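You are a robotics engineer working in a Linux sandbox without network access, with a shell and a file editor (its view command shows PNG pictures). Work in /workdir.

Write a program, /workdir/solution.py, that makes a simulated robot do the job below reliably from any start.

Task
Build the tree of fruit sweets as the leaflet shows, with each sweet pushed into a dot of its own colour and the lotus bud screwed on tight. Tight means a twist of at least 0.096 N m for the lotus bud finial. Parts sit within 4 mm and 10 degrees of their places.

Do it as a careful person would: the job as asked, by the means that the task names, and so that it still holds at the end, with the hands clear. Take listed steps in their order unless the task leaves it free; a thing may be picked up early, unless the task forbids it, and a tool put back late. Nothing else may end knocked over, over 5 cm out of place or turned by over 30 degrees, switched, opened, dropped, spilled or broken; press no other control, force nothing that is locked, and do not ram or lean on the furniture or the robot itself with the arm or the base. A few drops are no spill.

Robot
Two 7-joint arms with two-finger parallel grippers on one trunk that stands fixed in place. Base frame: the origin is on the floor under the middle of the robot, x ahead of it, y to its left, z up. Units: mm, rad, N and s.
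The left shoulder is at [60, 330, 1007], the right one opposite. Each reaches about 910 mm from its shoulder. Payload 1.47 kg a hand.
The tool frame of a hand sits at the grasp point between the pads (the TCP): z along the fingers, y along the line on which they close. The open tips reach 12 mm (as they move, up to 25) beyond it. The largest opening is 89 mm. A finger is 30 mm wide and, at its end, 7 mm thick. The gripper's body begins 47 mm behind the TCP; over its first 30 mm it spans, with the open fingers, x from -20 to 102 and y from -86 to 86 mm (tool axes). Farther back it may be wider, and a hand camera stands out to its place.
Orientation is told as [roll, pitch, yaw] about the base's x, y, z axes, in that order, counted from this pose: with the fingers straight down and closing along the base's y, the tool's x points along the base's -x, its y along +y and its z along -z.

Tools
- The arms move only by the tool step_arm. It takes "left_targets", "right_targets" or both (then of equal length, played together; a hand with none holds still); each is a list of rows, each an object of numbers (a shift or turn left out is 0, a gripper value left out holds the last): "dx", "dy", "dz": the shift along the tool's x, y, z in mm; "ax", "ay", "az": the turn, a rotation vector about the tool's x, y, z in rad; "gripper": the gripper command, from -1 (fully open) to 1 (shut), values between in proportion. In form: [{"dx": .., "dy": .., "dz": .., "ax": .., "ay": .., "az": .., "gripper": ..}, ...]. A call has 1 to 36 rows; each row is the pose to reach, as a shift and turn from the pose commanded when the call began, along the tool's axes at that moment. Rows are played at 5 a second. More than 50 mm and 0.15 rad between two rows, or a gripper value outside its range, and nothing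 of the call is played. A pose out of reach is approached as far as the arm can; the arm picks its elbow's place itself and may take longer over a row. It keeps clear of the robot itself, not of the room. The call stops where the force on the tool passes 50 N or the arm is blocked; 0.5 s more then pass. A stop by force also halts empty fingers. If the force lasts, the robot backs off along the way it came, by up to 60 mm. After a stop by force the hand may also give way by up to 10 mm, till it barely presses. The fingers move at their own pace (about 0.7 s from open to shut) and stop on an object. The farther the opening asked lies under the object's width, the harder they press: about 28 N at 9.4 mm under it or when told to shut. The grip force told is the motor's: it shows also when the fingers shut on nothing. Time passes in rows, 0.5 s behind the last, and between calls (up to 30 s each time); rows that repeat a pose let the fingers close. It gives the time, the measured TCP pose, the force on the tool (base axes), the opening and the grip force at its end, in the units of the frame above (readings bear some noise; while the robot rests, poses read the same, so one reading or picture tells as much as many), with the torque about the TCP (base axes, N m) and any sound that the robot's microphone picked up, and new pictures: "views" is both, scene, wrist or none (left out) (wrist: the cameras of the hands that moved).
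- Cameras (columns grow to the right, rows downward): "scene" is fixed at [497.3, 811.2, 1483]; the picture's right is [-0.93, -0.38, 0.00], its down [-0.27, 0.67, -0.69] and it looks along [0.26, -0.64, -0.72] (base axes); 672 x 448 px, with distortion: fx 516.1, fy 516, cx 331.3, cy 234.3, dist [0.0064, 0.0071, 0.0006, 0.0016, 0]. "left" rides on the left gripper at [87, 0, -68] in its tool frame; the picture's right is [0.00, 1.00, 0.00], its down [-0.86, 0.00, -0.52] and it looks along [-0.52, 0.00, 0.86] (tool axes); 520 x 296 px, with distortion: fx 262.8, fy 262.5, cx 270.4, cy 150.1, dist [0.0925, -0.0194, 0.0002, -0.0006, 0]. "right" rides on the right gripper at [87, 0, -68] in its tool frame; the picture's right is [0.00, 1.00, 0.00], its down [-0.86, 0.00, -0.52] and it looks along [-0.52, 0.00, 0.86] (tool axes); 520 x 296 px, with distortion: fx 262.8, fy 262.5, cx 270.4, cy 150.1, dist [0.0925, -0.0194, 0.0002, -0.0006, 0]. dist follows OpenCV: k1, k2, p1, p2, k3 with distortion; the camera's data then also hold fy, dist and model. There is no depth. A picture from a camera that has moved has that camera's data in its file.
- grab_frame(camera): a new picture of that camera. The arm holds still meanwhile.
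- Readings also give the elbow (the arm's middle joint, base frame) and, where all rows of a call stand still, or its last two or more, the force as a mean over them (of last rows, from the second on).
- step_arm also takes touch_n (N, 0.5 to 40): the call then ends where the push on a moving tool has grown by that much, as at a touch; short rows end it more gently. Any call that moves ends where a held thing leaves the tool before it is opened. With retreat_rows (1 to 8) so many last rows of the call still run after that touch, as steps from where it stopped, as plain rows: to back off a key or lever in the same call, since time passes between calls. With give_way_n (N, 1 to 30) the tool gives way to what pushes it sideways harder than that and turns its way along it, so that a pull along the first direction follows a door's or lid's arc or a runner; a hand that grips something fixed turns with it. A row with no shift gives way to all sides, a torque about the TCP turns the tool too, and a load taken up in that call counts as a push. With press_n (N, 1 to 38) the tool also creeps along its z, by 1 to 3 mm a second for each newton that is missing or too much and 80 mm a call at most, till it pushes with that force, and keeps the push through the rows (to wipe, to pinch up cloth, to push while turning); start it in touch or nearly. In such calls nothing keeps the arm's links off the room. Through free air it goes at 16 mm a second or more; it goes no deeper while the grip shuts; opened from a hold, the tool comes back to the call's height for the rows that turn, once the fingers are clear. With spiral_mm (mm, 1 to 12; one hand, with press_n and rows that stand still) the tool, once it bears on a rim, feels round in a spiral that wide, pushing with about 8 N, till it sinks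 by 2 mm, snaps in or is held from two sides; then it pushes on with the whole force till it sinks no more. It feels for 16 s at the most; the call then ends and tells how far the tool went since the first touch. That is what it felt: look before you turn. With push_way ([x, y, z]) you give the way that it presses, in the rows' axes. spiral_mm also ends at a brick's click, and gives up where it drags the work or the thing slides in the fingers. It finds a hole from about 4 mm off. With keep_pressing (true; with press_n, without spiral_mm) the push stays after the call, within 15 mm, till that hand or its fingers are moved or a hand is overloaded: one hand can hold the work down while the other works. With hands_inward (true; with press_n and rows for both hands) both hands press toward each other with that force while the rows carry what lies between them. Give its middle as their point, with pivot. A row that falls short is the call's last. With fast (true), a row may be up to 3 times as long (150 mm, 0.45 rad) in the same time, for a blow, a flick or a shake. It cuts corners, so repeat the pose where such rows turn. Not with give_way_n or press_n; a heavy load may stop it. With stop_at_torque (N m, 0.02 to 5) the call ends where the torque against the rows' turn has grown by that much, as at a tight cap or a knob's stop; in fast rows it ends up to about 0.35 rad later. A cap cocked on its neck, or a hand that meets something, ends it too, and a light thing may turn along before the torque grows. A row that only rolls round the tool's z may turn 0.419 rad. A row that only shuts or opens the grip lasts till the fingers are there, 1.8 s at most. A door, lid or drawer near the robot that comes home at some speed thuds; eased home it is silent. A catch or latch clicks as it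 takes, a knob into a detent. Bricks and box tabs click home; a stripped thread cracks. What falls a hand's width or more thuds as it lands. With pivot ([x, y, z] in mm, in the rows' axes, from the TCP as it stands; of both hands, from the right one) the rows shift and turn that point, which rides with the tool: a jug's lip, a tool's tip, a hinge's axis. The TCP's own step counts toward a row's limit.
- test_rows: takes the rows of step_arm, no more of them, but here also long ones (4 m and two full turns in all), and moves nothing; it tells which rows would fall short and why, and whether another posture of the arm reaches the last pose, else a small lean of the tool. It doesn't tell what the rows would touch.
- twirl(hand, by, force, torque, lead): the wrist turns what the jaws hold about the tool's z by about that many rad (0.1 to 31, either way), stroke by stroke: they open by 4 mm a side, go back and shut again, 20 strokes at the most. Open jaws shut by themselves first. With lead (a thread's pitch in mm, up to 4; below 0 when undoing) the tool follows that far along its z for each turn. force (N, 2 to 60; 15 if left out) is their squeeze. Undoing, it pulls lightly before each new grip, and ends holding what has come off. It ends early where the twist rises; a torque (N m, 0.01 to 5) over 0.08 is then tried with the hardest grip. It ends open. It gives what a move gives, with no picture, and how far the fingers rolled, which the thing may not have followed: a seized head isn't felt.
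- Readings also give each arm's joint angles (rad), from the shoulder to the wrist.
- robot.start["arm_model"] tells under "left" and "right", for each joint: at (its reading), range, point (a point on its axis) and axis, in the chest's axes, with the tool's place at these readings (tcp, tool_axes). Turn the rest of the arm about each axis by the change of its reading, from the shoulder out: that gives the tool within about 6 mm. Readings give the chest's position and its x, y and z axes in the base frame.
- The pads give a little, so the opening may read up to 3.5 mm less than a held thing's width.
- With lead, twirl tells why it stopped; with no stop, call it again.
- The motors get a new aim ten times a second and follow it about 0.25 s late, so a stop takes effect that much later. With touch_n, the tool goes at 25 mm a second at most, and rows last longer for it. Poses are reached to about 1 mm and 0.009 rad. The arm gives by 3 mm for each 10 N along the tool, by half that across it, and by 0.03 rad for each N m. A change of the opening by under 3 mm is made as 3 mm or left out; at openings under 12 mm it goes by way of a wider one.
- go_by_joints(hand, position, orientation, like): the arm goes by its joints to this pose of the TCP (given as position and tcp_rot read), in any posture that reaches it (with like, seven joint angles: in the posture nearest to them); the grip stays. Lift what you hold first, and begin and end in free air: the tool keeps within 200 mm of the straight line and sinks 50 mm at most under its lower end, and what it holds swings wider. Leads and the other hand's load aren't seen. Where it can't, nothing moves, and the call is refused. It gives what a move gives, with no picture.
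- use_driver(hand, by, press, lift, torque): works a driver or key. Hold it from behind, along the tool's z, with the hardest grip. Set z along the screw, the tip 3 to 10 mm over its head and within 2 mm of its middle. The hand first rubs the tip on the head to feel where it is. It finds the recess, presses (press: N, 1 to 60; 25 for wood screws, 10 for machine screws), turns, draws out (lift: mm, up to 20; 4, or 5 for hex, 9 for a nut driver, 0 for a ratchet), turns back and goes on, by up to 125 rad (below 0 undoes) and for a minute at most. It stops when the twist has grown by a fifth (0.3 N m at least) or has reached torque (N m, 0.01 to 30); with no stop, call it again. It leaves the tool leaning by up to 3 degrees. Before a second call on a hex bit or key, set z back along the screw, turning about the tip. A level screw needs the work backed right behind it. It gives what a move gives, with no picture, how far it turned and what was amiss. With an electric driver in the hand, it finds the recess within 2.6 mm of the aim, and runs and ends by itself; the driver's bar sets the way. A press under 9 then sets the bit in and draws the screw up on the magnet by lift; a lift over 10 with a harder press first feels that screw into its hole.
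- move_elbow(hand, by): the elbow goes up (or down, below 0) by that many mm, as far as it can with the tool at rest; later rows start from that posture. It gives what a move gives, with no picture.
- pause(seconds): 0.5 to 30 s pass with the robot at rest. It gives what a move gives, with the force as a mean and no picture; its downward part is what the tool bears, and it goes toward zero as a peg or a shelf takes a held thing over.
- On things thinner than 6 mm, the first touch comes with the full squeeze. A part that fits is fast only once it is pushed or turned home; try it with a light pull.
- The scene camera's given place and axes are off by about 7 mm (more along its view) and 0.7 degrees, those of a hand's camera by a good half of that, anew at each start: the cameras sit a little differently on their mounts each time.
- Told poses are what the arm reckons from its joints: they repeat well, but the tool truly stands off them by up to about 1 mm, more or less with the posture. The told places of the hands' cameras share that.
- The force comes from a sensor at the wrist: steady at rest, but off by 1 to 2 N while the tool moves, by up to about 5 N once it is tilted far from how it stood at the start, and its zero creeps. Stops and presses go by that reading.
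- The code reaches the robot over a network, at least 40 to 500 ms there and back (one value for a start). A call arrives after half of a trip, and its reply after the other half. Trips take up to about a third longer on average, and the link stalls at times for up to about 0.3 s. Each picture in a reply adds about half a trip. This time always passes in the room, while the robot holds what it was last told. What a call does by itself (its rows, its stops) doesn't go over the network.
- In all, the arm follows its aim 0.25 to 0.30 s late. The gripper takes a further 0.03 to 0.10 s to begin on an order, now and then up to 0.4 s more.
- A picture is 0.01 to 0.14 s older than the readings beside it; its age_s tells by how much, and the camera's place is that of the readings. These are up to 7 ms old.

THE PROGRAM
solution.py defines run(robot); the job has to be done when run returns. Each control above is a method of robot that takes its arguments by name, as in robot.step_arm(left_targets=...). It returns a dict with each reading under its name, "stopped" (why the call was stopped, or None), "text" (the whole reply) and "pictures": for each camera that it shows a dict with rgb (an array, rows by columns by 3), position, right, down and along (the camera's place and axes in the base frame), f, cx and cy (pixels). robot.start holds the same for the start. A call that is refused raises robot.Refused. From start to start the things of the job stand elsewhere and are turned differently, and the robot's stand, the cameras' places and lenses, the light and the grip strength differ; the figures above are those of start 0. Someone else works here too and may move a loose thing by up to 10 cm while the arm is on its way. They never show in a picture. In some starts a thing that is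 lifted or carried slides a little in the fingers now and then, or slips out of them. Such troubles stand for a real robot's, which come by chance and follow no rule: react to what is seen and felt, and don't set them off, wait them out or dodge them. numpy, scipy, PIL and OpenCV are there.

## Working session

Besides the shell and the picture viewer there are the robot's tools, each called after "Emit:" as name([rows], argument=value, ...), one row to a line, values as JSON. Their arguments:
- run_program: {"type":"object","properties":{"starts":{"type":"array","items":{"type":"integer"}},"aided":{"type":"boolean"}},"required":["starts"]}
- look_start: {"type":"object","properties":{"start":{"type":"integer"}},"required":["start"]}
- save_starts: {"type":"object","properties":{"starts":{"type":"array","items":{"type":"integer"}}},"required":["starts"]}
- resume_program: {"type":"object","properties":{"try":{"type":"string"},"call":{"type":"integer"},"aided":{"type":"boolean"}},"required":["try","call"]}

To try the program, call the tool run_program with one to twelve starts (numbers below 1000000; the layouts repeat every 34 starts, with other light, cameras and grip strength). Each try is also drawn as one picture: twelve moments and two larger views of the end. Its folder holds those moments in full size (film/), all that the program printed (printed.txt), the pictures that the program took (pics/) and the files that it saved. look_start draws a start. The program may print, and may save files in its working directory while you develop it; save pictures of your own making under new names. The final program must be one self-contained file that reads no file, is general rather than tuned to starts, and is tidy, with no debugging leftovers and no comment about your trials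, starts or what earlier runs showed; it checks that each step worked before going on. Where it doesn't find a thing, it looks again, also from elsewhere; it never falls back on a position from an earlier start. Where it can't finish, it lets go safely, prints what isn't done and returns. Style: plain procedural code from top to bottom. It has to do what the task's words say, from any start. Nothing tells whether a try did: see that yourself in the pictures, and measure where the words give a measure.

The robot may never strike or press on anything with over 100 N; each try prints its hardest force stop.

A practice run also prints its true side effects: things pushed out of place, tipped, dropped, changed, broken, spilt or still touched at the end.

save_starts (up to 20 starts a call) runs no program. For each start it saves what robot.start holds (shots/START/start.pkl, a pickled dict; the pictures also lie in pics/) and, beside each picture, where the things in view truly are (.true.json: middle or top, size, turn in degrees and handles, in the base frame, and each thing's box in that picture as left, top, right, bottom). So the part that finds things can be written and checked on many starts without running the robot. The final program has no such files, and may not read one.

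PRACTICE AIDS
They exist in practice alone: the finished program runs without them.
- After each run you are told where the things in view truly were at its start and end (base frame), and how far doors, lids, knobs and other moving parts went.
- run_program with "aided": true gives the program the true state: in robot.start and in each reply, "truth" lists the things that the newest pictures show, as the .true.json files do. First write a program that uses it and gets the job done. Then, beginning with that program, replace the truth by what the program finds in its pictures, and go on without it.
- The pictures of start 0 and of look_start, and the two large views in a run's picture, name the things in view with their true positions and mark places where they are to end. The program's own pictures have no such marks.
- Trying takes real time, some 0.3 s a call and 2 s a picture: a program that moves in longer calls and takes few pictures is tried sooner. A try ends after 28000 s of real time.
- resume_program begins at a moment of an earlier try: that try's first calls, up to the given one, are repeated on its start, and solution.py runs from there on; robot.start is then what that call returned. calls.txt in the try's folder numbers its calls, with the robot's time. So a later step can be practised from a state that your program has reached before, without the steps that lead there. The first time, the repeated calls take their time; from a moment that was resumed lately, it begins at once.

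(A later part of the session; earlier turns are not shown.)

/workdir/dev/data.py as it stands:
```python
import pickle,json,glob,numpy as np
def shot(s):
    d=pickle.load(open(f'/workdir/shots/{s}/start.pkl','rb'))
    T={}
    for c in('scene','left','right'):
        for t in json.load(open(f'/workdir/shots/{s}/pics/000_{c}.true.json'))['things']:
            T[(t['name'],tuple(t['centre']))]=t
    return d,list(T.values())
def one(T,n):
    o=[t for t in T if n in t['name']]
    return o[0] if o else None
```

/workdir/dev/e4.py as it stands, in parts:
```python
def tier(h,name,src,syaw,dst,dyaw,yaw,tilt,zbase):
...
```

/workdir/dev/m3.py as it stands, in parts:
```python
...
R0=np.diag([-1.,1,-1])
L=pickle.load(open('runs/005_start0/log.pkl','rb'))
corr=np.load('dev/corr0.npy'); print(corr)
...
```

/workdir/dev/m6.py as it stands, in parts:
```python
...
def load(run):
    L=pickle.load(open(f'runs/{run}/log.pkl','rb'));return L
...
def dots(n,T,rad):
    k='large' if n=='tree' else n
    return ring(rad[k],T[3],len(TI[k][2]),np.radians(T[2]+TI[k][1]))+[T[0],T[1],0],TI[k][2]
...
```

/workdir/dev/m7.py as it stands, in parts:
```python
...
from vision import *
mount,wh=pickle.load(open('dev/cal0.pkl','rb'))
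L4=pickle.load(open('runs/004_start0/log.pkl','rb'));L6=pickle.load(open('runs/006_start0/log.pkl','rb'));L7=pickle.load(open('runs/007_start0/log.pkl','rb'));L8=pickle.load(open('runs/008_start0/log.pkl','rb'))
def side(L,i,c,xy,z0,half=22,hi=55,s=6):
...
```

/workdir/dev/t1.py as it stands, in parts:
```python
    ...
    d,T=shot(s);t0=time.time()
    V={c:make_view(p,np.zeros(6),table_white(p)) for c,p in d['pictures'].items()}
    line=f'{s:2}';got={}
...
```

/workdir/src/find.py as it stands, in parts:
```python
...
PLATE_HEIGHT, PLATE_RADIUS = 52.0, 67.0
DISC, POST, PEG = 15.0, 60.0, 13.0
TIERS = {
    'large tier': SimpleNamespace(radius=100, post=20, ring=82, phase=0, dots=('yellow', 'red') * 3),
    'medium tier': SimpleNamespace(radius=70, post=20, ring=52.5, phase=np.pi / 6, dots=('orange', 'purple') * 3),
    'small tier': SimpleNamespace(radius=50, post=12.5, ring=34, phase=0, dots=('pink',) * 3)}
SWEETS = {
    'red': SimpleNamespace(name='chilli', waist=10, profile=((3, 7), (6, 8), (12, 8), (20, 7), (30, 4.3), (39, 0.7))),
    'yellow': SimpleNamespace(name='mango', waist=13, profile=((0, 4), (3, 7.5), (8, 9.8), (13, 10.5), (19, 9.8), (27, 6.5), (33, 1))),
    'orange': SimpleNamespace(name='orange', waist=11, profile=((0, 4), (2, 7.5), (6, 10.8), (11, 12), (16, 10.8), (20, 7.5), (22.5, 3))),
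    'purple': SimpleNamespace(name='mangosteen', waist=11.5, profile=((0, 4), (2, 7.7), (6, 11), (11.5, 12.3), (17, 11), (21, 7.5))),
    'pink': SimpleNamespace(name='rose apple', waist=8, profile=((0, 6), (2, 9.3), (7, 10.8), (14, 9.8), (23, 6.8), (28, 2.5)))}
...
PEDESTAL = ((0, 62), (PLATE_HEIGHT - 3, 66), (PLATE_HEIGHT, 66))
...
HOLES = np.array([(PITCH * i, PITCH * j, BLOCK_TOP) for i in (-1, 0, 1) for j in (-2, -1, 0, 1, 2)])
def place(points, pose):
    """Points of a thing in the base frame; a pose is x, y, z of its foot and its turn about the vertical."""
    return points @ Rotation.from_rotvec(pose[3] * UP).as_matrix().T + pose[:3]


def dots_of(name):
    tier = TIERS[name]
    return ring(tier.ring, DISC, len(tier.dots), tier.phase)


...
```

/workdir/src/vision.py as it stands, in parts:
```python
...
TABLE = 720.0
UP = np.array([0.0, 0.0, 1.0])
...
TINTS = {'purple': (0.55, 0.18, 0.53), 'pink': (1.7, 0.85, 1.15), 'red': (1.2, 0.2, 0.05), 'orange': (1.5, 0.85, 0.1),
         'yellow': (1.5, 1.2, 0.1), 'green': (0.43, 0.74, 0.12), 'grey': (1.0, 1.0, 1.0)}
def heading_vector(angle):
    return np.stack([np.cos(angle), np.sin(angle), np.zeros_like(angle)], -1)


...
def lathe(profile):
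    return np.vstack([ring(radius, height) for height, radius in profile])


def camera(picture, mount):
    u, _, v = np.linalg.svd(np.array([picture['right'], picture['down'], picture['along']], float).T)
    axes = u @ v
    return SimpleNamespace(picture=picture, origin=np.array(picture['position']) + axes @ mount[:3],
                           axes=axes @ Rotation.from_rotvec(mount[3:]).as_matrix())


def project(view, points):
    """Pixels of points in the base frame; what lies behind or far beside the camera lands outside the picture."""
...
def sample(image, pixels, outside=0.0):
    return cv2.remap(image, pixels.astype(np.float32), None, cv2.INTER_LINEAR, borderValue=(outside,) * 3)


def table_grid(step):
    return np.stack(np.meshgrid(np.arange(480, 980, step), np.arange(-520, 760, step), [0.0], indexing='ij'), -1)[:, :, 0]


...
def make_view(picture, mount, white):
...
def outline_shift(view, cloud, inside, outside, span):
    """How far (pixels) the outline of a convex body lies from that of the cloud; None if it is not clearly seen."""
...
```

```bash
cd /workdir; cat > src/plan.py <<'E'
from find import *
#--
SHOULDERS = {'left': np.array([60.0, 330.0, 1007.0]), 'right': np.array([60.0, -330.0, 1007.0])}
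ARM_SPAN, WRIST_OFFSET, WRIST_LENGTH = 636.0, 76.0, 247.0


def wrap(angle, period=2 * np.pi):
    return (angle + period / 2) % period - period / 2


def distance(a, b):
    return np.linalg.norm(np.asarray(a)[..., :2] - np.asarray(b)[..., :2], axis=-1)


def bearing(hand, point):
    away = point - SHOULDERS[hand]
    return np.arctan2(away[1], away[0])


def attitude(heading, tilt):
    """Tool axes with the camera's side facing the heading and the fingers leaning that way by the tilt."""
    ahead = heading_vector(heading)
    x, z = ahead * np.cos(tilt) + UP * np.sin(tilt), ahead * np.sin(tilt) - UP * np.cos(tilt)
    return np.column_stack([x, np.cross(z, x), z])


def stretch(hand, position, axes):
    """How far the wrist has to be from the shoulder for this pose of the tool."""
    x, y, z = (SHOULDERS[hand] - position) @ axes
    return np.hypot(np.hypot(x, y) - WRIST_OFFSET, z + WRIST_LENGTH)


def tip_length(opening):
    return np.sqrt(55 ** 2 - (opening / 2 - 9) ** 2) - 30


def gripper_hull(opening):
    """Points on the fingers, their links, the palm and the camera, in the tool's axes."""
    side, tip = opening / 2, tip_length(opening)
    boxes = [((-15, 15), (side, side + 7), (tip - 17, tip)), ((-15, 15), (side, side + 11), (tip - 36, tip - 18)),
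             ((-17, 17), (side, side + 20), (tip - 48, tip - 46)), ((-20, 20), (8, side + 42), (tip - 68, tip - 62)),
             ((-42, 42), (4, 56), (-78, -77)), ((-48, -47), (4, 45), (-240, -90)), ((55, 103), (4, 46), (-48, -47))]
    half = np.vstack([list(itertools.product(*[np.linspace(low, high, 1 + int(np.ceil((high - low - 1) / 12))) for low, high in box]))
                      for box in boxes])
    return np.vstack([half, half * [1, -1, 1]])


def solids(job, without=()):
    """Everything on the table as upright cylinders: x, y, radius and top."""
    found = []
    for name, pose in job.things.items():
        if name in without:
            continue
        if name == 'block':
            found += [(x, y, 31, z) for x, y, z in place(HOLES, pose)]
            continue
        if name in TIERS:
            shape = ((TIERS[name].radius, DISC), (TIERS[name].post, POST), (11, POST + PEG))
        else:
            shape = ((PLATE_RADIUS, PLATE_HEIGHT), (11, PLATE_HEIGHT + PEG)) if name == 'pedestal' else ((14.5, 35), (8, 48))
        found += [(*pose[:2], radius, pose[2] + height) for radius, height in shape]
    for spot, colour in job.sweets.items():
        if spot not in without:
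            x, y, z = position_of(job, spot)
            found += [(x, y, girth(colour) / 2, z + 20), (x, y, 7, z + SWEETS[colour].profile[-1][0] + 2)]
    return np.array(found)


def position_of(job, spot):
    """Where a sweet stands in a hole of the block or on a dot of a tier."""
    name, index = spot
    return place((HOLES if name == 'block' else dots_of(name))[index], job.things[name])


def girth(colour):
    return 2 * max(radius for _, radius in SWEETS[colour].profile)


def clearance(points, obstacles, floor):
    """The smallest gap between points and cylinders; those no higher than the floor do not count."""
    obstacles = obstacles[(obstacles[:, 3] > floor + 1) & (distance(obstacles, points[0]) < 280 + obstacles[:, 2])]
    beside = distance(points[:, None], obstacles) - obstacles[:, 2]
    return np.maximum(beside, points[:, 2:] - obstacles[:, 3]).min(initial=50.0)


def hold_point(grasp, tilt):
    """Where the middle of the grasp lies in the tool's axes when the finger tips are as deep as they may be."""
    across = -min(8.0, 25 * np.sin(tilt))
    depth = (grasp.depth - (15 + across) * np.sin(tilt)) / np.cos(tilt)
    return np.array([across, 0.0, tip_length(grasp.width) - depth])


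def pose_cost(hand, grasp, foot, heading, tilt, obstacles, travel):
    """How awkward it is to hold a thing whose foot is here, and to raise its foot to the height of travel."""
    axes, turned = attitude(heading, tilt), abs(heading - bearing(hand, foot))
    position = foot + grasp.height * UP - axes @ hold_point(grasp, tilt)
    span = max(stretch(hand, position + rise * UP, axes) for rise in (0, travel - foot[2]))
    if span > ARM_SPAN or turned > 2.4:
        return np.inf
    gap = clearance(gripper_hull(grasp.opening) @ axes.T + position, obstacles, position[2] + 60 * 0 + (foot[2] + grasp.height - grasp.depth - position[2]))
    return 0.25 * turned + 0.02 * max(0, span - ARM_SPAN + 20) + 0.03 * max(0, 7 - gap) ** 2 + (np.inf if gap < -1 else 0)


def plan_move(hands, grasp, source, target, before, after, travel, picks=None, turn=None):
    """The hand, tilt and headings that carry a thing best from one foot point to another.

    picks limits the headings at the source; with turn, the thing has to be turned by that much, give or take thirds.
    """
    best = SimpleNamespace(cost=np.inf)
    for tilt, hand in itertools.product(np.arange(0, 1.0, 0.08), hands):
        if 2 * tilt > best.cost:
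            break
        around = np.arange(-2.4, 2.41, 0.15)
        starts = bearing(hand, source) + around if picks is None else picks
        costs = [(pose_cost(hand, grasp, source, heading, tilt, before, travel), heading) for heading in starts]
        for cost, pick in sorted(costs)[:1 if turn is None else 20]:
            if cost + 2 * tilt >= best.cost:
                break
            ends = bearing(hand, target) + around if turn is None else pick + turn + np.arange(-2, 3) * 2 * np.pi / 3
            more, put = min((pose_cost(hand, grasp, target, heading, tilt, after, travel), heading) for heading in ends)
            if cost + more + 2 * tilt < best.cost:
                best = SimpleNamespace(cost=cost + more + 2 * tilt, hand=hand, tilt=tilt, pick=pick, put=put)
    return best


def sweet_grasp(colour):
    waist = SWEETS[colour].waist
    return SimpleNamespace(height=waist, depth=waist - 2.2, width=girth(colour), opening=girth(colour) + 11)


def part_grasp(name):
    if name in TIERS:
        width = 2 * TIERS[name].post
        return SimpleNamespace(height=40.0, depth=19.0, width=width, opening=width + 22)
    if name == 'pedestal':
        return SimpleNamespace(height=PLATE_HEIGHT + 7, depth=5.5, width=17.0, opening=38.0)
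    return SimpleNamespace(height=22.0, depth=14.0, width=28.6, opening=46.0)


def footprints(job, without=()):
    """What stands on the table as x, y and radius."""
    found = [(*pose[:2], radius_of(name)) for name, pose in job.things.items() if name not in ('block', *without)]
    return np.array(found + [(x, y, 31) for x, y, _ in place(HOLES, job.things['block'])])


def radius_of(name):
    return TIERS[name].radius if name in TIERS else PLATE_RADIUS if name == 'pedestal' else 14.5


def room_at(points, prints):
    return (distance(points[..., None, :], prints) - prints[:, 2]).min(-1)


def on_table(job, points, radius):
    """Whether a thing of this radius stands within the part of the table that other things show to be there."""
    prints = footprints(job)
    return ((points[..., 0] - radius > (prints[:, 0] - prints[:, 2]).min()) & (points[..., 0] + radius < prints[:, 0].max() + 40)
            & (abs(points[..., 1] - np.median(prints[:, 1])) < 800) & (points[..., 1] < prints[:, 1].max() + 130)
            & (points[..., 1] > prints[:, 1].min() - 130))


def choose_site(job):
    """A place for the tree that both arms reach, with room to work around it."""
    spots = table_grid(8).reshape(-1, 3) + TABLE * UP
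    spots = spots[on_table(job, spots, 55) & (distance(spots, SHOULDERS['left']) < 635)]
    needs = {'large tier': 178, 'medium tier': 190}
    short = sum(np.maximum(need - distance(spots, job.things[name]), 0) for name, need in needs.items())
    short += np.maximum(134 - room_at(spots, footprints(job, job.things)), 0)
    crowded = sum(distance(spots, job.things[name]) < 160 for name in ('small tier', 'bud'))
    return spots[(distance(spots, SHOULDERS['right']) + 8 * short + 120 * crowded).argmin()]


def choose_route(job, site):
    """A corner by way of which the pedestal slides to its site, and the least room beside its way."""
    start, prints = job.things['pedestal'][:3], footprints(job, ['pedestal'])
    corners = table_grid(12).reshape(-1, 3) + TABLE * UP
    corners = corners[on_table(job, corners, 55) & (distance(corners, (start + site) / 2) < 130)]
    share = np.linspace(0.15, 1, 12)[:, None, None]
    room = np.minimum(*[room_at(end + share * (corners - end), prints).min(0) for end in (start, site)]) - PLATE_RADIUS
    best = (np.minimum(room, 15) - 0.05 * (distance(corners, start) + distance(corners, site))).argmax()
    return corners[best], room[best]
E
cat > dev/t2.py <<'E'
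import sys,pickle,time;sys.path[:0]=['src','dev']
from plan import *
from data import *
np.set_printoptions(suppress=True,precision=1,linewidth=220)
C=pickle.load(open('dev/coarse.pkl','rb'))
ARR=['purple','yellow','purple','yellow','pink','orange','red','pink','yellow','orange','red','pink','red','purple','orange']
def mk(s):
    d,T=shot(s);th={n:p.copy() for n,p in C[s].items()}
    for n in ['pedestal',*TIERS]:
        t=one(T,n.split()[0]);th[n]=np.array([*t['centre'][:2],TABLE,np.radians(t['yaw']+90)])
    return SimpleNamespace(things=th,sweets={('block',i):c for i,c in enumerate(ARR)})
D=np.degrees
f=lambda p:f"{p.hand[0]}{D(p.tilt):.0f}/{p.cost:.1f}" if p.cost<9e9 else 'NONE'
for s in map(int,sys.argv[1:]):
    job=mk(s);t0=time.time();site=choose_site(job)
    line=f"{s} T{site[:2]} dS{distance(site,job.things['small tier']):.0f} dB{distance(site,job.things['bud']):.0f}"
    if distance(site,job.things['small tier'])<160: job.things['small tier'][:2]=(590,600)
    c,room=choose_route(job,site);line+=f' room{room:.0f}'
    P=job.things['pedestal']
    p=plan_move(['left'],part_grasp('pedestal'),P[:3],site,solids(job,['pedestal']),solids(job,['pedestal']),TABLE+80,picks=P[3]+np.arange(-3,4)*np.pi/3);line+=' ped '+f(p)
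    P[:3]=site;P[3]+=p.put-p.pick;z=TABLE+52
    for n in TIERS:
        Q=job.things[n];o=solids(job,[n]);tg=np.array([*site[:2],z])
        p=plan_move(['left','right'],part_grasp(n),Q[:3],tg,o,o,z+35,turn=P[3]-Q[3]);line+=f' |{n[0].upper()} '+f(p)
        Q[:3]=tg;Q[3]=P[3];z+=60
        todo=[(n,i) for i in range(len(TIERS[n].dots))]
        for dot in sorted(todo,key=lambda d:-distance(position_of(job,d),SHOULDERS['right'])):
            col=TIERS[n].dots[dot[1]]
            r=[(plan_move(['left','right'],sweet_grasp(col),position_of(job,h),position_of(job,dot),solids(job,[h]),solids(job,[h]),z+35),h) for h,c in job.sweets.items() if c==col and h[0]=='block']
            p,h=min(r,key=lambda x:x[0].cost);line+=' '+f(p)
            del job.sweets[h];job.sweets[dot]=col
    o=solids(job,['bud']);p=plan_move(['left'],part_grasp('bud'),job.things['bud'][:3],np.array([*site[:2],z]),o,o,z+30)
    print(line,'|B',f(p),f'{time.time()-t0:.0f}s',flush=True)
E
(python dev/t2.py $(seq 0 2 33) > /tmp/a.txt &  python dev/t2.py $(seq 1 2 33) >/tmp/b.txt; wait); cat /tmp/a.txt /tmp/b.txt | sort -n
```

```text
0 T[600. 184.] dS177 dB284 room55 ped l9/0.5 |L l9/0.3 l14/0.6 l0/0.2 l0/0.2 r9/0.3 r9/0.4 r0/0.1 |M r37/1.4 l0/0.0 l0/0.4 l14/0.6 l9/0.4 r9/0.4 r9/0.4 |S l0/0.0 l0/0.0 l14/0.8 r18/0.6 |B l0/0.0 13s
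1 T[608. 120.] dS198 dB416 room69 ped l9/0.4 |L l14/0.5 l23/0.9 l0/0.2 l9/0.6 r0/0.0 r0/0.0 r0/0.1 |M r41/1.9 l9/0.6 l5/0.3 l14/0.8 l18/0.8 r0/0.1 r0/0.1 |S l0/0.0 l5/0.4 l18/1.6 r9/0.3 |B l5/0.2 12s
2 T[600. 152.] dS182 dB285 room65 ped l5/0.4 |L l9/0.6 l0/0.2 l14/0.7 l18/0.8 r0/0.3 r0/0.4 r0/0.0 |M r37/1.4 l5/0.2 l5/0.4 l14/0.7 l18/0.7 r5/0.2 r5/0.2 |S l0/0.2 l0/0.3 l18/1.2 l32/1.1 |B l0/0.0 11s
3 T[592. 136.] dS184 dB340 room61 ped l0/0.1 |L l14/0.5 l18/0.7 l0/0.2 l5/0.4 r0/0.0 r0/0.0 r0/0.2 |M r41/1.6 l5/0.5 l0/0.0 l9/0.5 l14/0.5 r0/0.0 r0/0.0 |S l0/0.0 l0/0.2 l14/1.0 r9/0.3 |B l0/0.0 11s
4 T[584. 112.] dS235 dB412 room57 ped l5/0.3 |L l9/0.3 r23/0.8 l0/0.1 l5/0.5 r0/0.0 r0/0.0 r0/0.1 |M r32/1.3 r18/0.7 l0/0.1 l9/0.5 l9/0.4 r0/0.0 r0/0.0 |S l0/0.0 l0/0.2 l18/1.5 r5/0.2 |B l0/0.0 12s
5 T[608. 168.] dS173 dB342 room40 ped l0/0.0 |L l14/0.7 l0/0.2 l14/0.7 l18/0.8 l0/0.3 l9/0.4 r0/0.0 |M r23/0.8 l5/0.3 l0/0.2 l5/0.4 l14/0.5 r9/0.4 r9/0.4 |S l0/0.2 l0/0.2 l14/1.2 l28/1.1 |B l0/0.0 15s
6 T[584. 104.] dS231 dB357 room73 ped l5/0.3 |L l14/0.6 r18/0.8 l0/0.2 l5/0.5 r0/0.0 r0/0.0 r0/0.2 |M r23/1.0 r14/0.6 l0/0.1 r5/0.5 l9/0.4 r0/0.2 r0/0.0 |S l0/0.1 l0/0.2 r14/1.4 r5/0.2 |B l0/0.0 14s
7 T[576. 152.] dS177 dB359 room55 ped l9/0.4 |L l14/0.5 l14/0.6 l0/0.2 l5/0.2 r0/0.0 r0/0.1 r0/0.2 |M r32/1.3 l0/0.2 l0/0.0 l9/0.5 l9/0.5 r0/0.0 r0/0.0 |S l0/0.1 l0/0.2 l9/0.7 r9/0.3 |B l0/0.0 11s
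8 T[584. 136.] dS169 dB338 room52 ped l0/0.1 |L l9/0.7 l0/0.2 r18/0.6 r14/0.6 r0/0.1 r0/0.2 r0/0.0 |M r28/1.0 l0/0.3 l5/0.3 l14/0.5 l5/0.2 r0/0.0 r0/0.0 |S l0/0.2 l0/0.2 l18/0.6 r9/1.0 |B l0/0.0 9s
9 T[592. 168.] dS80 dB293 room63 ped l5/0.3 |L l9/0.4 l14/0.5 l0/0.2 l0/0.1 r5/0.2 r5/0.2 r0/0.1 |M r28/1.1 l0/0.2 l0/0.0 l9/0.5 l14/0.5 r5/0.2 r5/0.2 |S l0/0.1 l0/0.2 l9/0.7 r14/0.5 |B l0/0.0 11s
10 T[600.  80.] dS264 dB359 room73 ped l0/0.0 |L l14/0.7 l5/0.5 r9/0.5 r9/0.4 r0/0.2 r0/0.2 r0/0.0 |M r41/1.6 r14/0.5 r14/0.5 r5/0.5 l9/0.5 r0/0.1 r0/0.0 |S l0/0.2 l9/0.7 r9/0.7 r5/0.6 |B l0/0.0 9s
11 T[592. 112.] dS248 dB389 room70 ped l0/0.0 |L l14/0.5 r23/0.8 l0/0.1 l5/0.5 r0/0.0 r0/0.0 r0/0.1 |M r32/1.3 l9/0.7 l0/0.2 l9/0.5 l14/0.6 r0/0.0 r0/0.0 |S l0/0.0 l0/0.2 l18/1.5 r5/0.2 |B l0/0.0 12s
12 T[600.  80.] dS160 dB331 room33 ped l9/0.5 |L l14/0.5 r18/0.7 l0/0.2 l5/0.5 r0/0.0 r0/0.0 r0/0.1 |M r32/1.3 r14/0.5 l5/0.2 r5/0.5 l9/0.4 r0/0.2 r0/0.0 |S l0/0.1 l0/0.2 r14/1.4 r0/0.1 |B l0/0.0 11s
13 T[592.  96.] dS260 dB474 room72 ped l0/0.1 |L l14/0.6 r18/0.8 l0/0.4 r9/0.6 r0/0.0 r0/0.0 r0/0.1 |M r28/1.3 r14/0.6 l9/0.3 r5/0.5 r5/0.5 r0/0.1 r0/0.0 |S l0/0.0 l5/0.5 r14/1.4 r5/0.2 |B l18/0.6 13s
14 T[576. 176.] dS175 dB306 room55 ped l0/0.0 |L l18/0.7 l9/0.4 l0/0.1 l0/0.2 r5/0.2 r0/0.2 r0/0.0 |M r37/1.4 l0/0.2 l0/0.0 l14/0.7 l9/0.3 r5/0.2 r5/0.3 |S l0/0.0 l0/0.2 l9/0.6 r9/0.5 |B l0/0.0 13s
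15 T[592. 112.] dS226 dB358 room71 ped l5/0.3 |L l14/0.6 l18/0.8 l0/0.2 l5/0.4 r0/0.0 r0/0.0 r0/0.2 |M r37/1.5 l5/0.6 l5/0.2 r9/0.6 l18/0.7 r0/0.0 r0/0.0 |S l0/0.0 l0/0.2 l14/1.2 r5/0.2 |B l0/0.0 15s
16 T[584. 168.] dS132 dB272 room59 ped l9/0.4 |L l14/0.7 l0/0.1 l14/0.6 l14/0.6 l0/0.2 l5/0.2 r0/0.0 |M r41/1.5 l0/0.2 l0/0.1 l9/0.6 l5/0.2 r5/0.2 r5/0.2 |S l0/0.1 l0/0.2 l14/0.5 r28/1.3 |B l0/0.0 11s
17 T[656. 152.] dS160 dB308 room24 ped l5/0.4 |L l9/0.5 l18/0.8 l5/0.5 l5/0.5 r14/0.5 r9/0.5 r0/0.3 |M r37/1.6 l5/0.2 l9/0.6 l18/0.7 l9/0.5 r14/0.6 r14/0.5 |S l0/0.0 l5/0.2 l18/0.9 r23/0.9 |B l0/0.0 12s
18 T[624. 168.] dS160 dB252 room45 ped l0/0.1 |L l14/0.7 l0/0.2 l14/0.5 l14/0.7 l5/0.3 l0/0.3 r0/0.0 |M r32/1.3 l0/0.1 l0/0.2 l9/0.6 l14/0.5 r9/0.5 r9/0.4 |S l0/0.3 l0/0.2 l14/1.1 l28/1.0 |B l0/0.0 15s
19 T[608. 112.] dS252 dB356 room69 ped l9/0.4 |L l14/0.6 r28/1.0 l5/0.4 l9/0.7 r0/0.0 r0/0.0 r0/0.2 |M r23/1.0 l14/0.8 l9/0.4 r9/0.7 r9/0.8 r0/0.3 r5/0.2 |S l0/0.1 l5/0.4 l23/2.4 r9/0.3 |B l0/0.0 16s
20 T[608. 168.] dS179 dB348 room49 ped l9/0.4 |L l9/0.3 l14/0.6 l0/0.1 l0/0.3 r5/0.3 r5/0.3 r0/0.1 |M r23/0.9 l0/0.0 l0/0.5 l14/0.5 l5/0.3 r9/0.4 r9/0.4 |S l0/0.0 l0/0.0 l14/0.8 r14/0.6 |B l0/0.0 12s
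21 T[592. 104.] dS239 dB357 room71 ped l0/0.1 |L l14/0.5 r23/0.8 l0/0.2 l9/0.6 r0/0.0 r0/0.0 r0/0.1 |M r28/1.2 l9/0.7 l5/0.3 r5/0.6 r5/0.6 r0/0.1 r0/0.0 |S l0/0.0 l5/0.4 l18/1.7 r5/0.2 |B l0/0.0 13s
22 T[568. 160.] dS181 dB362 room52 ped l5/0.2 |L l14/0.5 l9/0.4 l0/0.1 l0/0.2 r0/0.0 r0/0.0 r0/0.2 |M r18/0.8 l0/0.2 l0/0.0 l0/0.2 l5/0.3 r0/0.1 r0/0.0 |S l0/0.1 l0/0.2 l9/0.4 r9/0.3 |B l0/0.0 12s
23 T[600. 120.] dS220 dB319 room69 ped l5/0.3 |L l14/0.8 l0/0.1 r18/0.6 r18/0.7 r0/0.1 r0/0.2 r0/0.0 |M r37/1.3 l5/0.4 l9/0.4 l18/0.8 l9/0.5 r0/0.0 r0/0.0 |S l0/0.2 l0/0.2 l18/0.7 r18/1.0 |B l0/0.0 14s
24 T[584. 136.] dS131 dB287 room75 ped l5/0.3 |L l18/0.7 l14/0.7 l0/0.2 l5/0.5 r0/0.0 r0/0.1 r0/0.1 |M r32/1.4 l5/0.5 l5/0.2 r9/0.7 l14/0.7 r0/0.1 r5/0.2 |S l0/0.1 l0/0.3 l14/1.2 r5/0.3 |B l0/0.0 12s
25 T[592. 120.] dS221 dB344 room33 ped l14/0.6 |L l9/0.4 l18/0.8 l0/0.2 l9/0.6 r0/0.0 r0/0.0 r0/0.1 |M l32/1.2 l9/0.6 l5/0.2 r9/0.6 l18/0.7 r0/0.0 r0/0.1 |S l0/0.1 l0/0.3 l18/1.5 r5/0.2 |B l0/0.0 9s
26 T[600. 192.] dS160 dB339 room44 ped l0/0.0 |L l14/0.6 l9/0.4 l0/0.1 l0/0.2 r9/0.4 r9/0.4 l0/0.2 |M r41/2.1 l0/0.0 l0/0.2 l9/0.4 l14/0.7 r9/0.5 r9/0.4 |S l0/0.1 l0/0.0 l14/0.7 r18/0.6 |B l0/0.0 12s
27 T[584. 160.] dS195 dB329 room53 ped l5/0.3 |L l14/0.5 l14/0.5 l5/0.2 l0/0.2 r0/0.1 r0/0.1 r0/0.2 |M r23/1.1 l0/0.2 l0/0.0 l9/0.5 l9/0.5 r5/0.2 r5/0.2 |S l0/0.0 l0/0.2 l9/0.7 r9/0.4 |B l0/0.0 11s
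28 T[608. 144.] dS164 dB332 room51 ped l5/0.2 |L l14/0.6 l18/0.7 l0/0.2 l5/0.4 r5/0.2 r5/0.2 r0/0.2 |M r23/1.1 l0/0.1 l9/0.7 l14/0.6 l9/0.4 r5/0.2 r5/0.2 |S l0/0.0 l0/0.0 l18/0.9 r14/0.5 |B l0/0.0 12s
29 T[592. 168.] dS164 dB306 room44 ped l0/0.1 |L l9/0.5 l0/0.2 l14/0.5 l14/0.7 l0/0.2 l0/0.3 r0/0.0 |M r32/1.4 l0/0.3 l0/0.1 l9/0.6 l14/0.7 r5/0.2 r5/0.2 |S l0/0.3 l0/0.2 l14/0.5 r32/1.4 |B l0/0.0 10s
30 T[584. 152.] dS181 dB286 room51 ped l9/0.6 |L l9/0.6 l0/0.2 l14/0.5 r18/0.6 r0/0.1 r0/0.2 r0/0.1 |M r32/1.3 l0/0.4 l0/0.2 l14/0.6 l14/0.6 r0/0.1 r0/0.1 |S l0/0.2 l0/0.2 l14/0.6 r23/1.1 |B l0/0.0 13s
31 T[584. 456.] dS167 dB49 room-41 ped l9/0.5 |L l14/0.5 l0/0.0 l0/0.1 l0/0.1 l0/0.1 l5/0.2 l0/0.2 |M l41/1.8 l0/0.0 l0/0.2 l0/0.0 l0/0.0 l0/0.4 l0/0.0 |S l0/0.0 l0/0.0 l0/0.2 l9/0.6 |B NONE 5s
32 T[592.  96.] dS227 dB413 room79 ped l0/0.1 |L l14/0.7 l5/0.4 r14/0.5 r9/0.5 r0/0.1 r0/0.2 r0/0.0 |M r28/1.0 r14/0.6 l14/0.6 r5/0.6 l9/0.4 r5/0.3 r0/0.0 |S l0/0.2 l5/0.6 r9/0.7 r9/0.6 |B l0/0.0 13s
33 T[592. 136.] dS190 dB373 room68 ped l0/0.1 |L l9/0.7 l0/0.2 r18/0.6 r18/0.7 r0/0.1 r0/0.3 r0/0.0 |M r32/1.3 l5/0.4 l5/0.2 l18/0.8 l14/0.5 r0/0.0 r0/0.0 |S l0/0.2 l0/0.3 l18/0.6 r23/1.1 |B l0/0.0 10s
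```

```bash
cd /workdir; df -h . | tail -1; cat > dev/m8.py <<'E'
import sys,pickle;sys.path.insert(0,'src')
from find import *
mount,wh=pickle.load(open('dev/cal0.pkl','rb'))
L4=pickle.load(open('runs/004_start0/log.pkl','rb'));L5=pickle.load(open('runs/005_start0/log.pkl','rb'))
def top(L,i,c,xy,z0,half=25,s=8):
    p=L[i][1]['pictures'][c];v=camera(p,mount[c]);C=np.array([*xy,z0])
    y,x=np.meshgrid(np.arange(half,-half,-1/s),np.arange(half,-half,-1/s))
    im=cv2.remap(p['rgb'],project(v,C+np.stack([x,y,0*x],-1)).astype(np.float32),None,cv2.INTER_CUBIC)
    for k in range(-20,21,10): im[::3,(k+half)*s]=im[(k+half)*s,::3]=(0,0,255)
    cv2.putText(im,str((v.origin-C).round()),(3,15),0,.5,(0,0,0))
    return im
ims=[top(L5,11,'left',(762,177),785),top(L5,12,'left',(762,177),785),top(L4,5,'left',(762,177),785),top(L4,6,'left',(762,177),785),
top(L5,11,'left',(762,177),772),top(L5,12,'left',(762,177),772),top(L4,8,'left',(779,398),793),top(L5,7,'left',(779,398),793),
top(L5,11,'left',(762,177),772,80,2.5) if 0 else None]
ims=ims[:8]
cv2.imwrite('v/a.png',np.vstack([np.hstack(ims[k:k+4]) for k in range(0,len(ims),4)])[...,::-1])
for L,i in((L5,11),(L5,12),(L4,5),(L4,6),(L5,2),(L5,24)):
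    p=L[i][1]['pictures']['left'];v=make_view(p,mount['left'],wh['left']);C=np.array([762,177,720.]) if i!=24 else np.array([607,175.5,720])
    print(i,outline_shift(v,lathe(PEDESTAL)+C,'yellow','grey',6),outline_shift(v,lathe(PEDESTAL[1:])+C,'yellow','grey',6))
E
python dev/m8.py
```

```text
/dev/vda        252G  1.7G   80G   3% /
11 None None
12 None None
5 [ 0.3824613  -0.69299398] None
6 None [ 0.54738767 -1.22275383]
2 None None
24 None None
```

View /workdir/v/a.png

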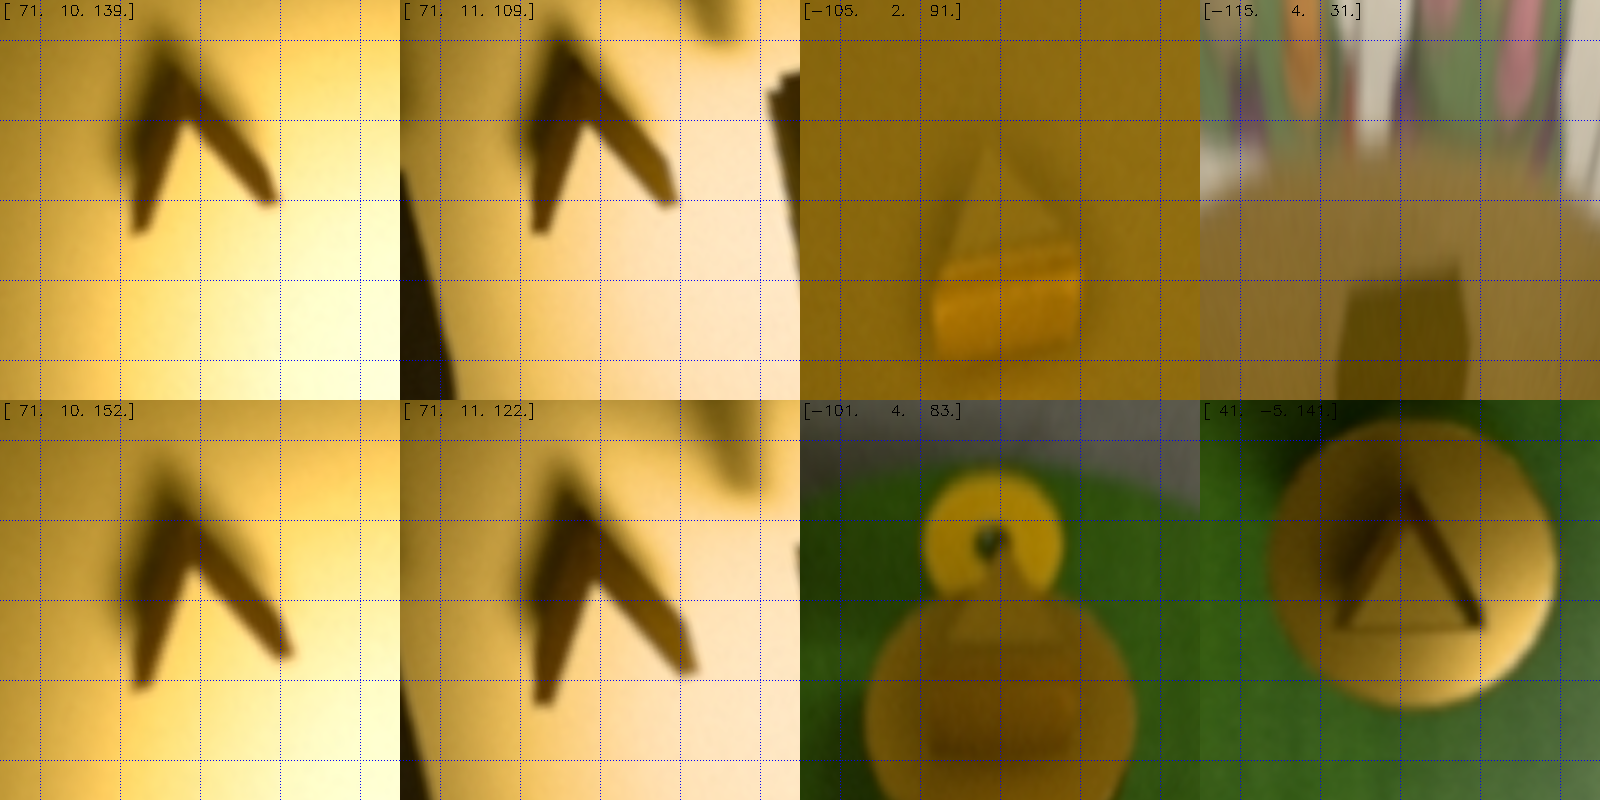

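```bash
cd /workdir; cat > dev/m9.py <<'E'
import sys,pickle;sys.path.insert(0,'src')
from find import *
mount,wh=pickle.load(open('dev/cal0.pkl','rb'))
L4=pickle.load(open('runs/004_start0/log.pkl','rb'));L5=pickle.load(open('runs/005_start0/log.pkl','rb'))
def polar(L,i,c,xy,z0):
    p=L[i][1]['pictures'][c];v=make_view(p,mount[c],wh[c]);C=np.array([*xy,z0])
    a,r=np.meshgrid(np.arange(0,2*np.pi,.004),np.arange(76,54,-1/7))
    uv=project(v,C+r[...,None]*heading_vector(a)).astype(np.float32)
    im=cv2.remap(p['rgb'],uv,None,cv2.INTER_CUBIC)
    for k in (60,65,70): im[(76-k)*7,::3]=(0,0,255)
    w=np.subtract(TINTS['yellow'],1);w-=w.mean();f=sample(v.rgb@(w/(w@w)).astype(np.float32),uv)
    return np.vstack([im,np.repeat(np.clip(f*200,0,255).astype(np.uint8)[::2,:,None],3,2)])
ims=[polar(L5,11,'left',(762,177),772),polar(L5,12,'left',(762,177),772),polar(L4,5,'left',(762,177),772),polar(L4,5,'left',(762,177),722),polar(L5,24,'left',(607,175.5),772)]
cv2.imwrite('v/a.png',np.vstack(ims)[...,::-1])
E
python dev/m9.py
```

```text
(no output)
```

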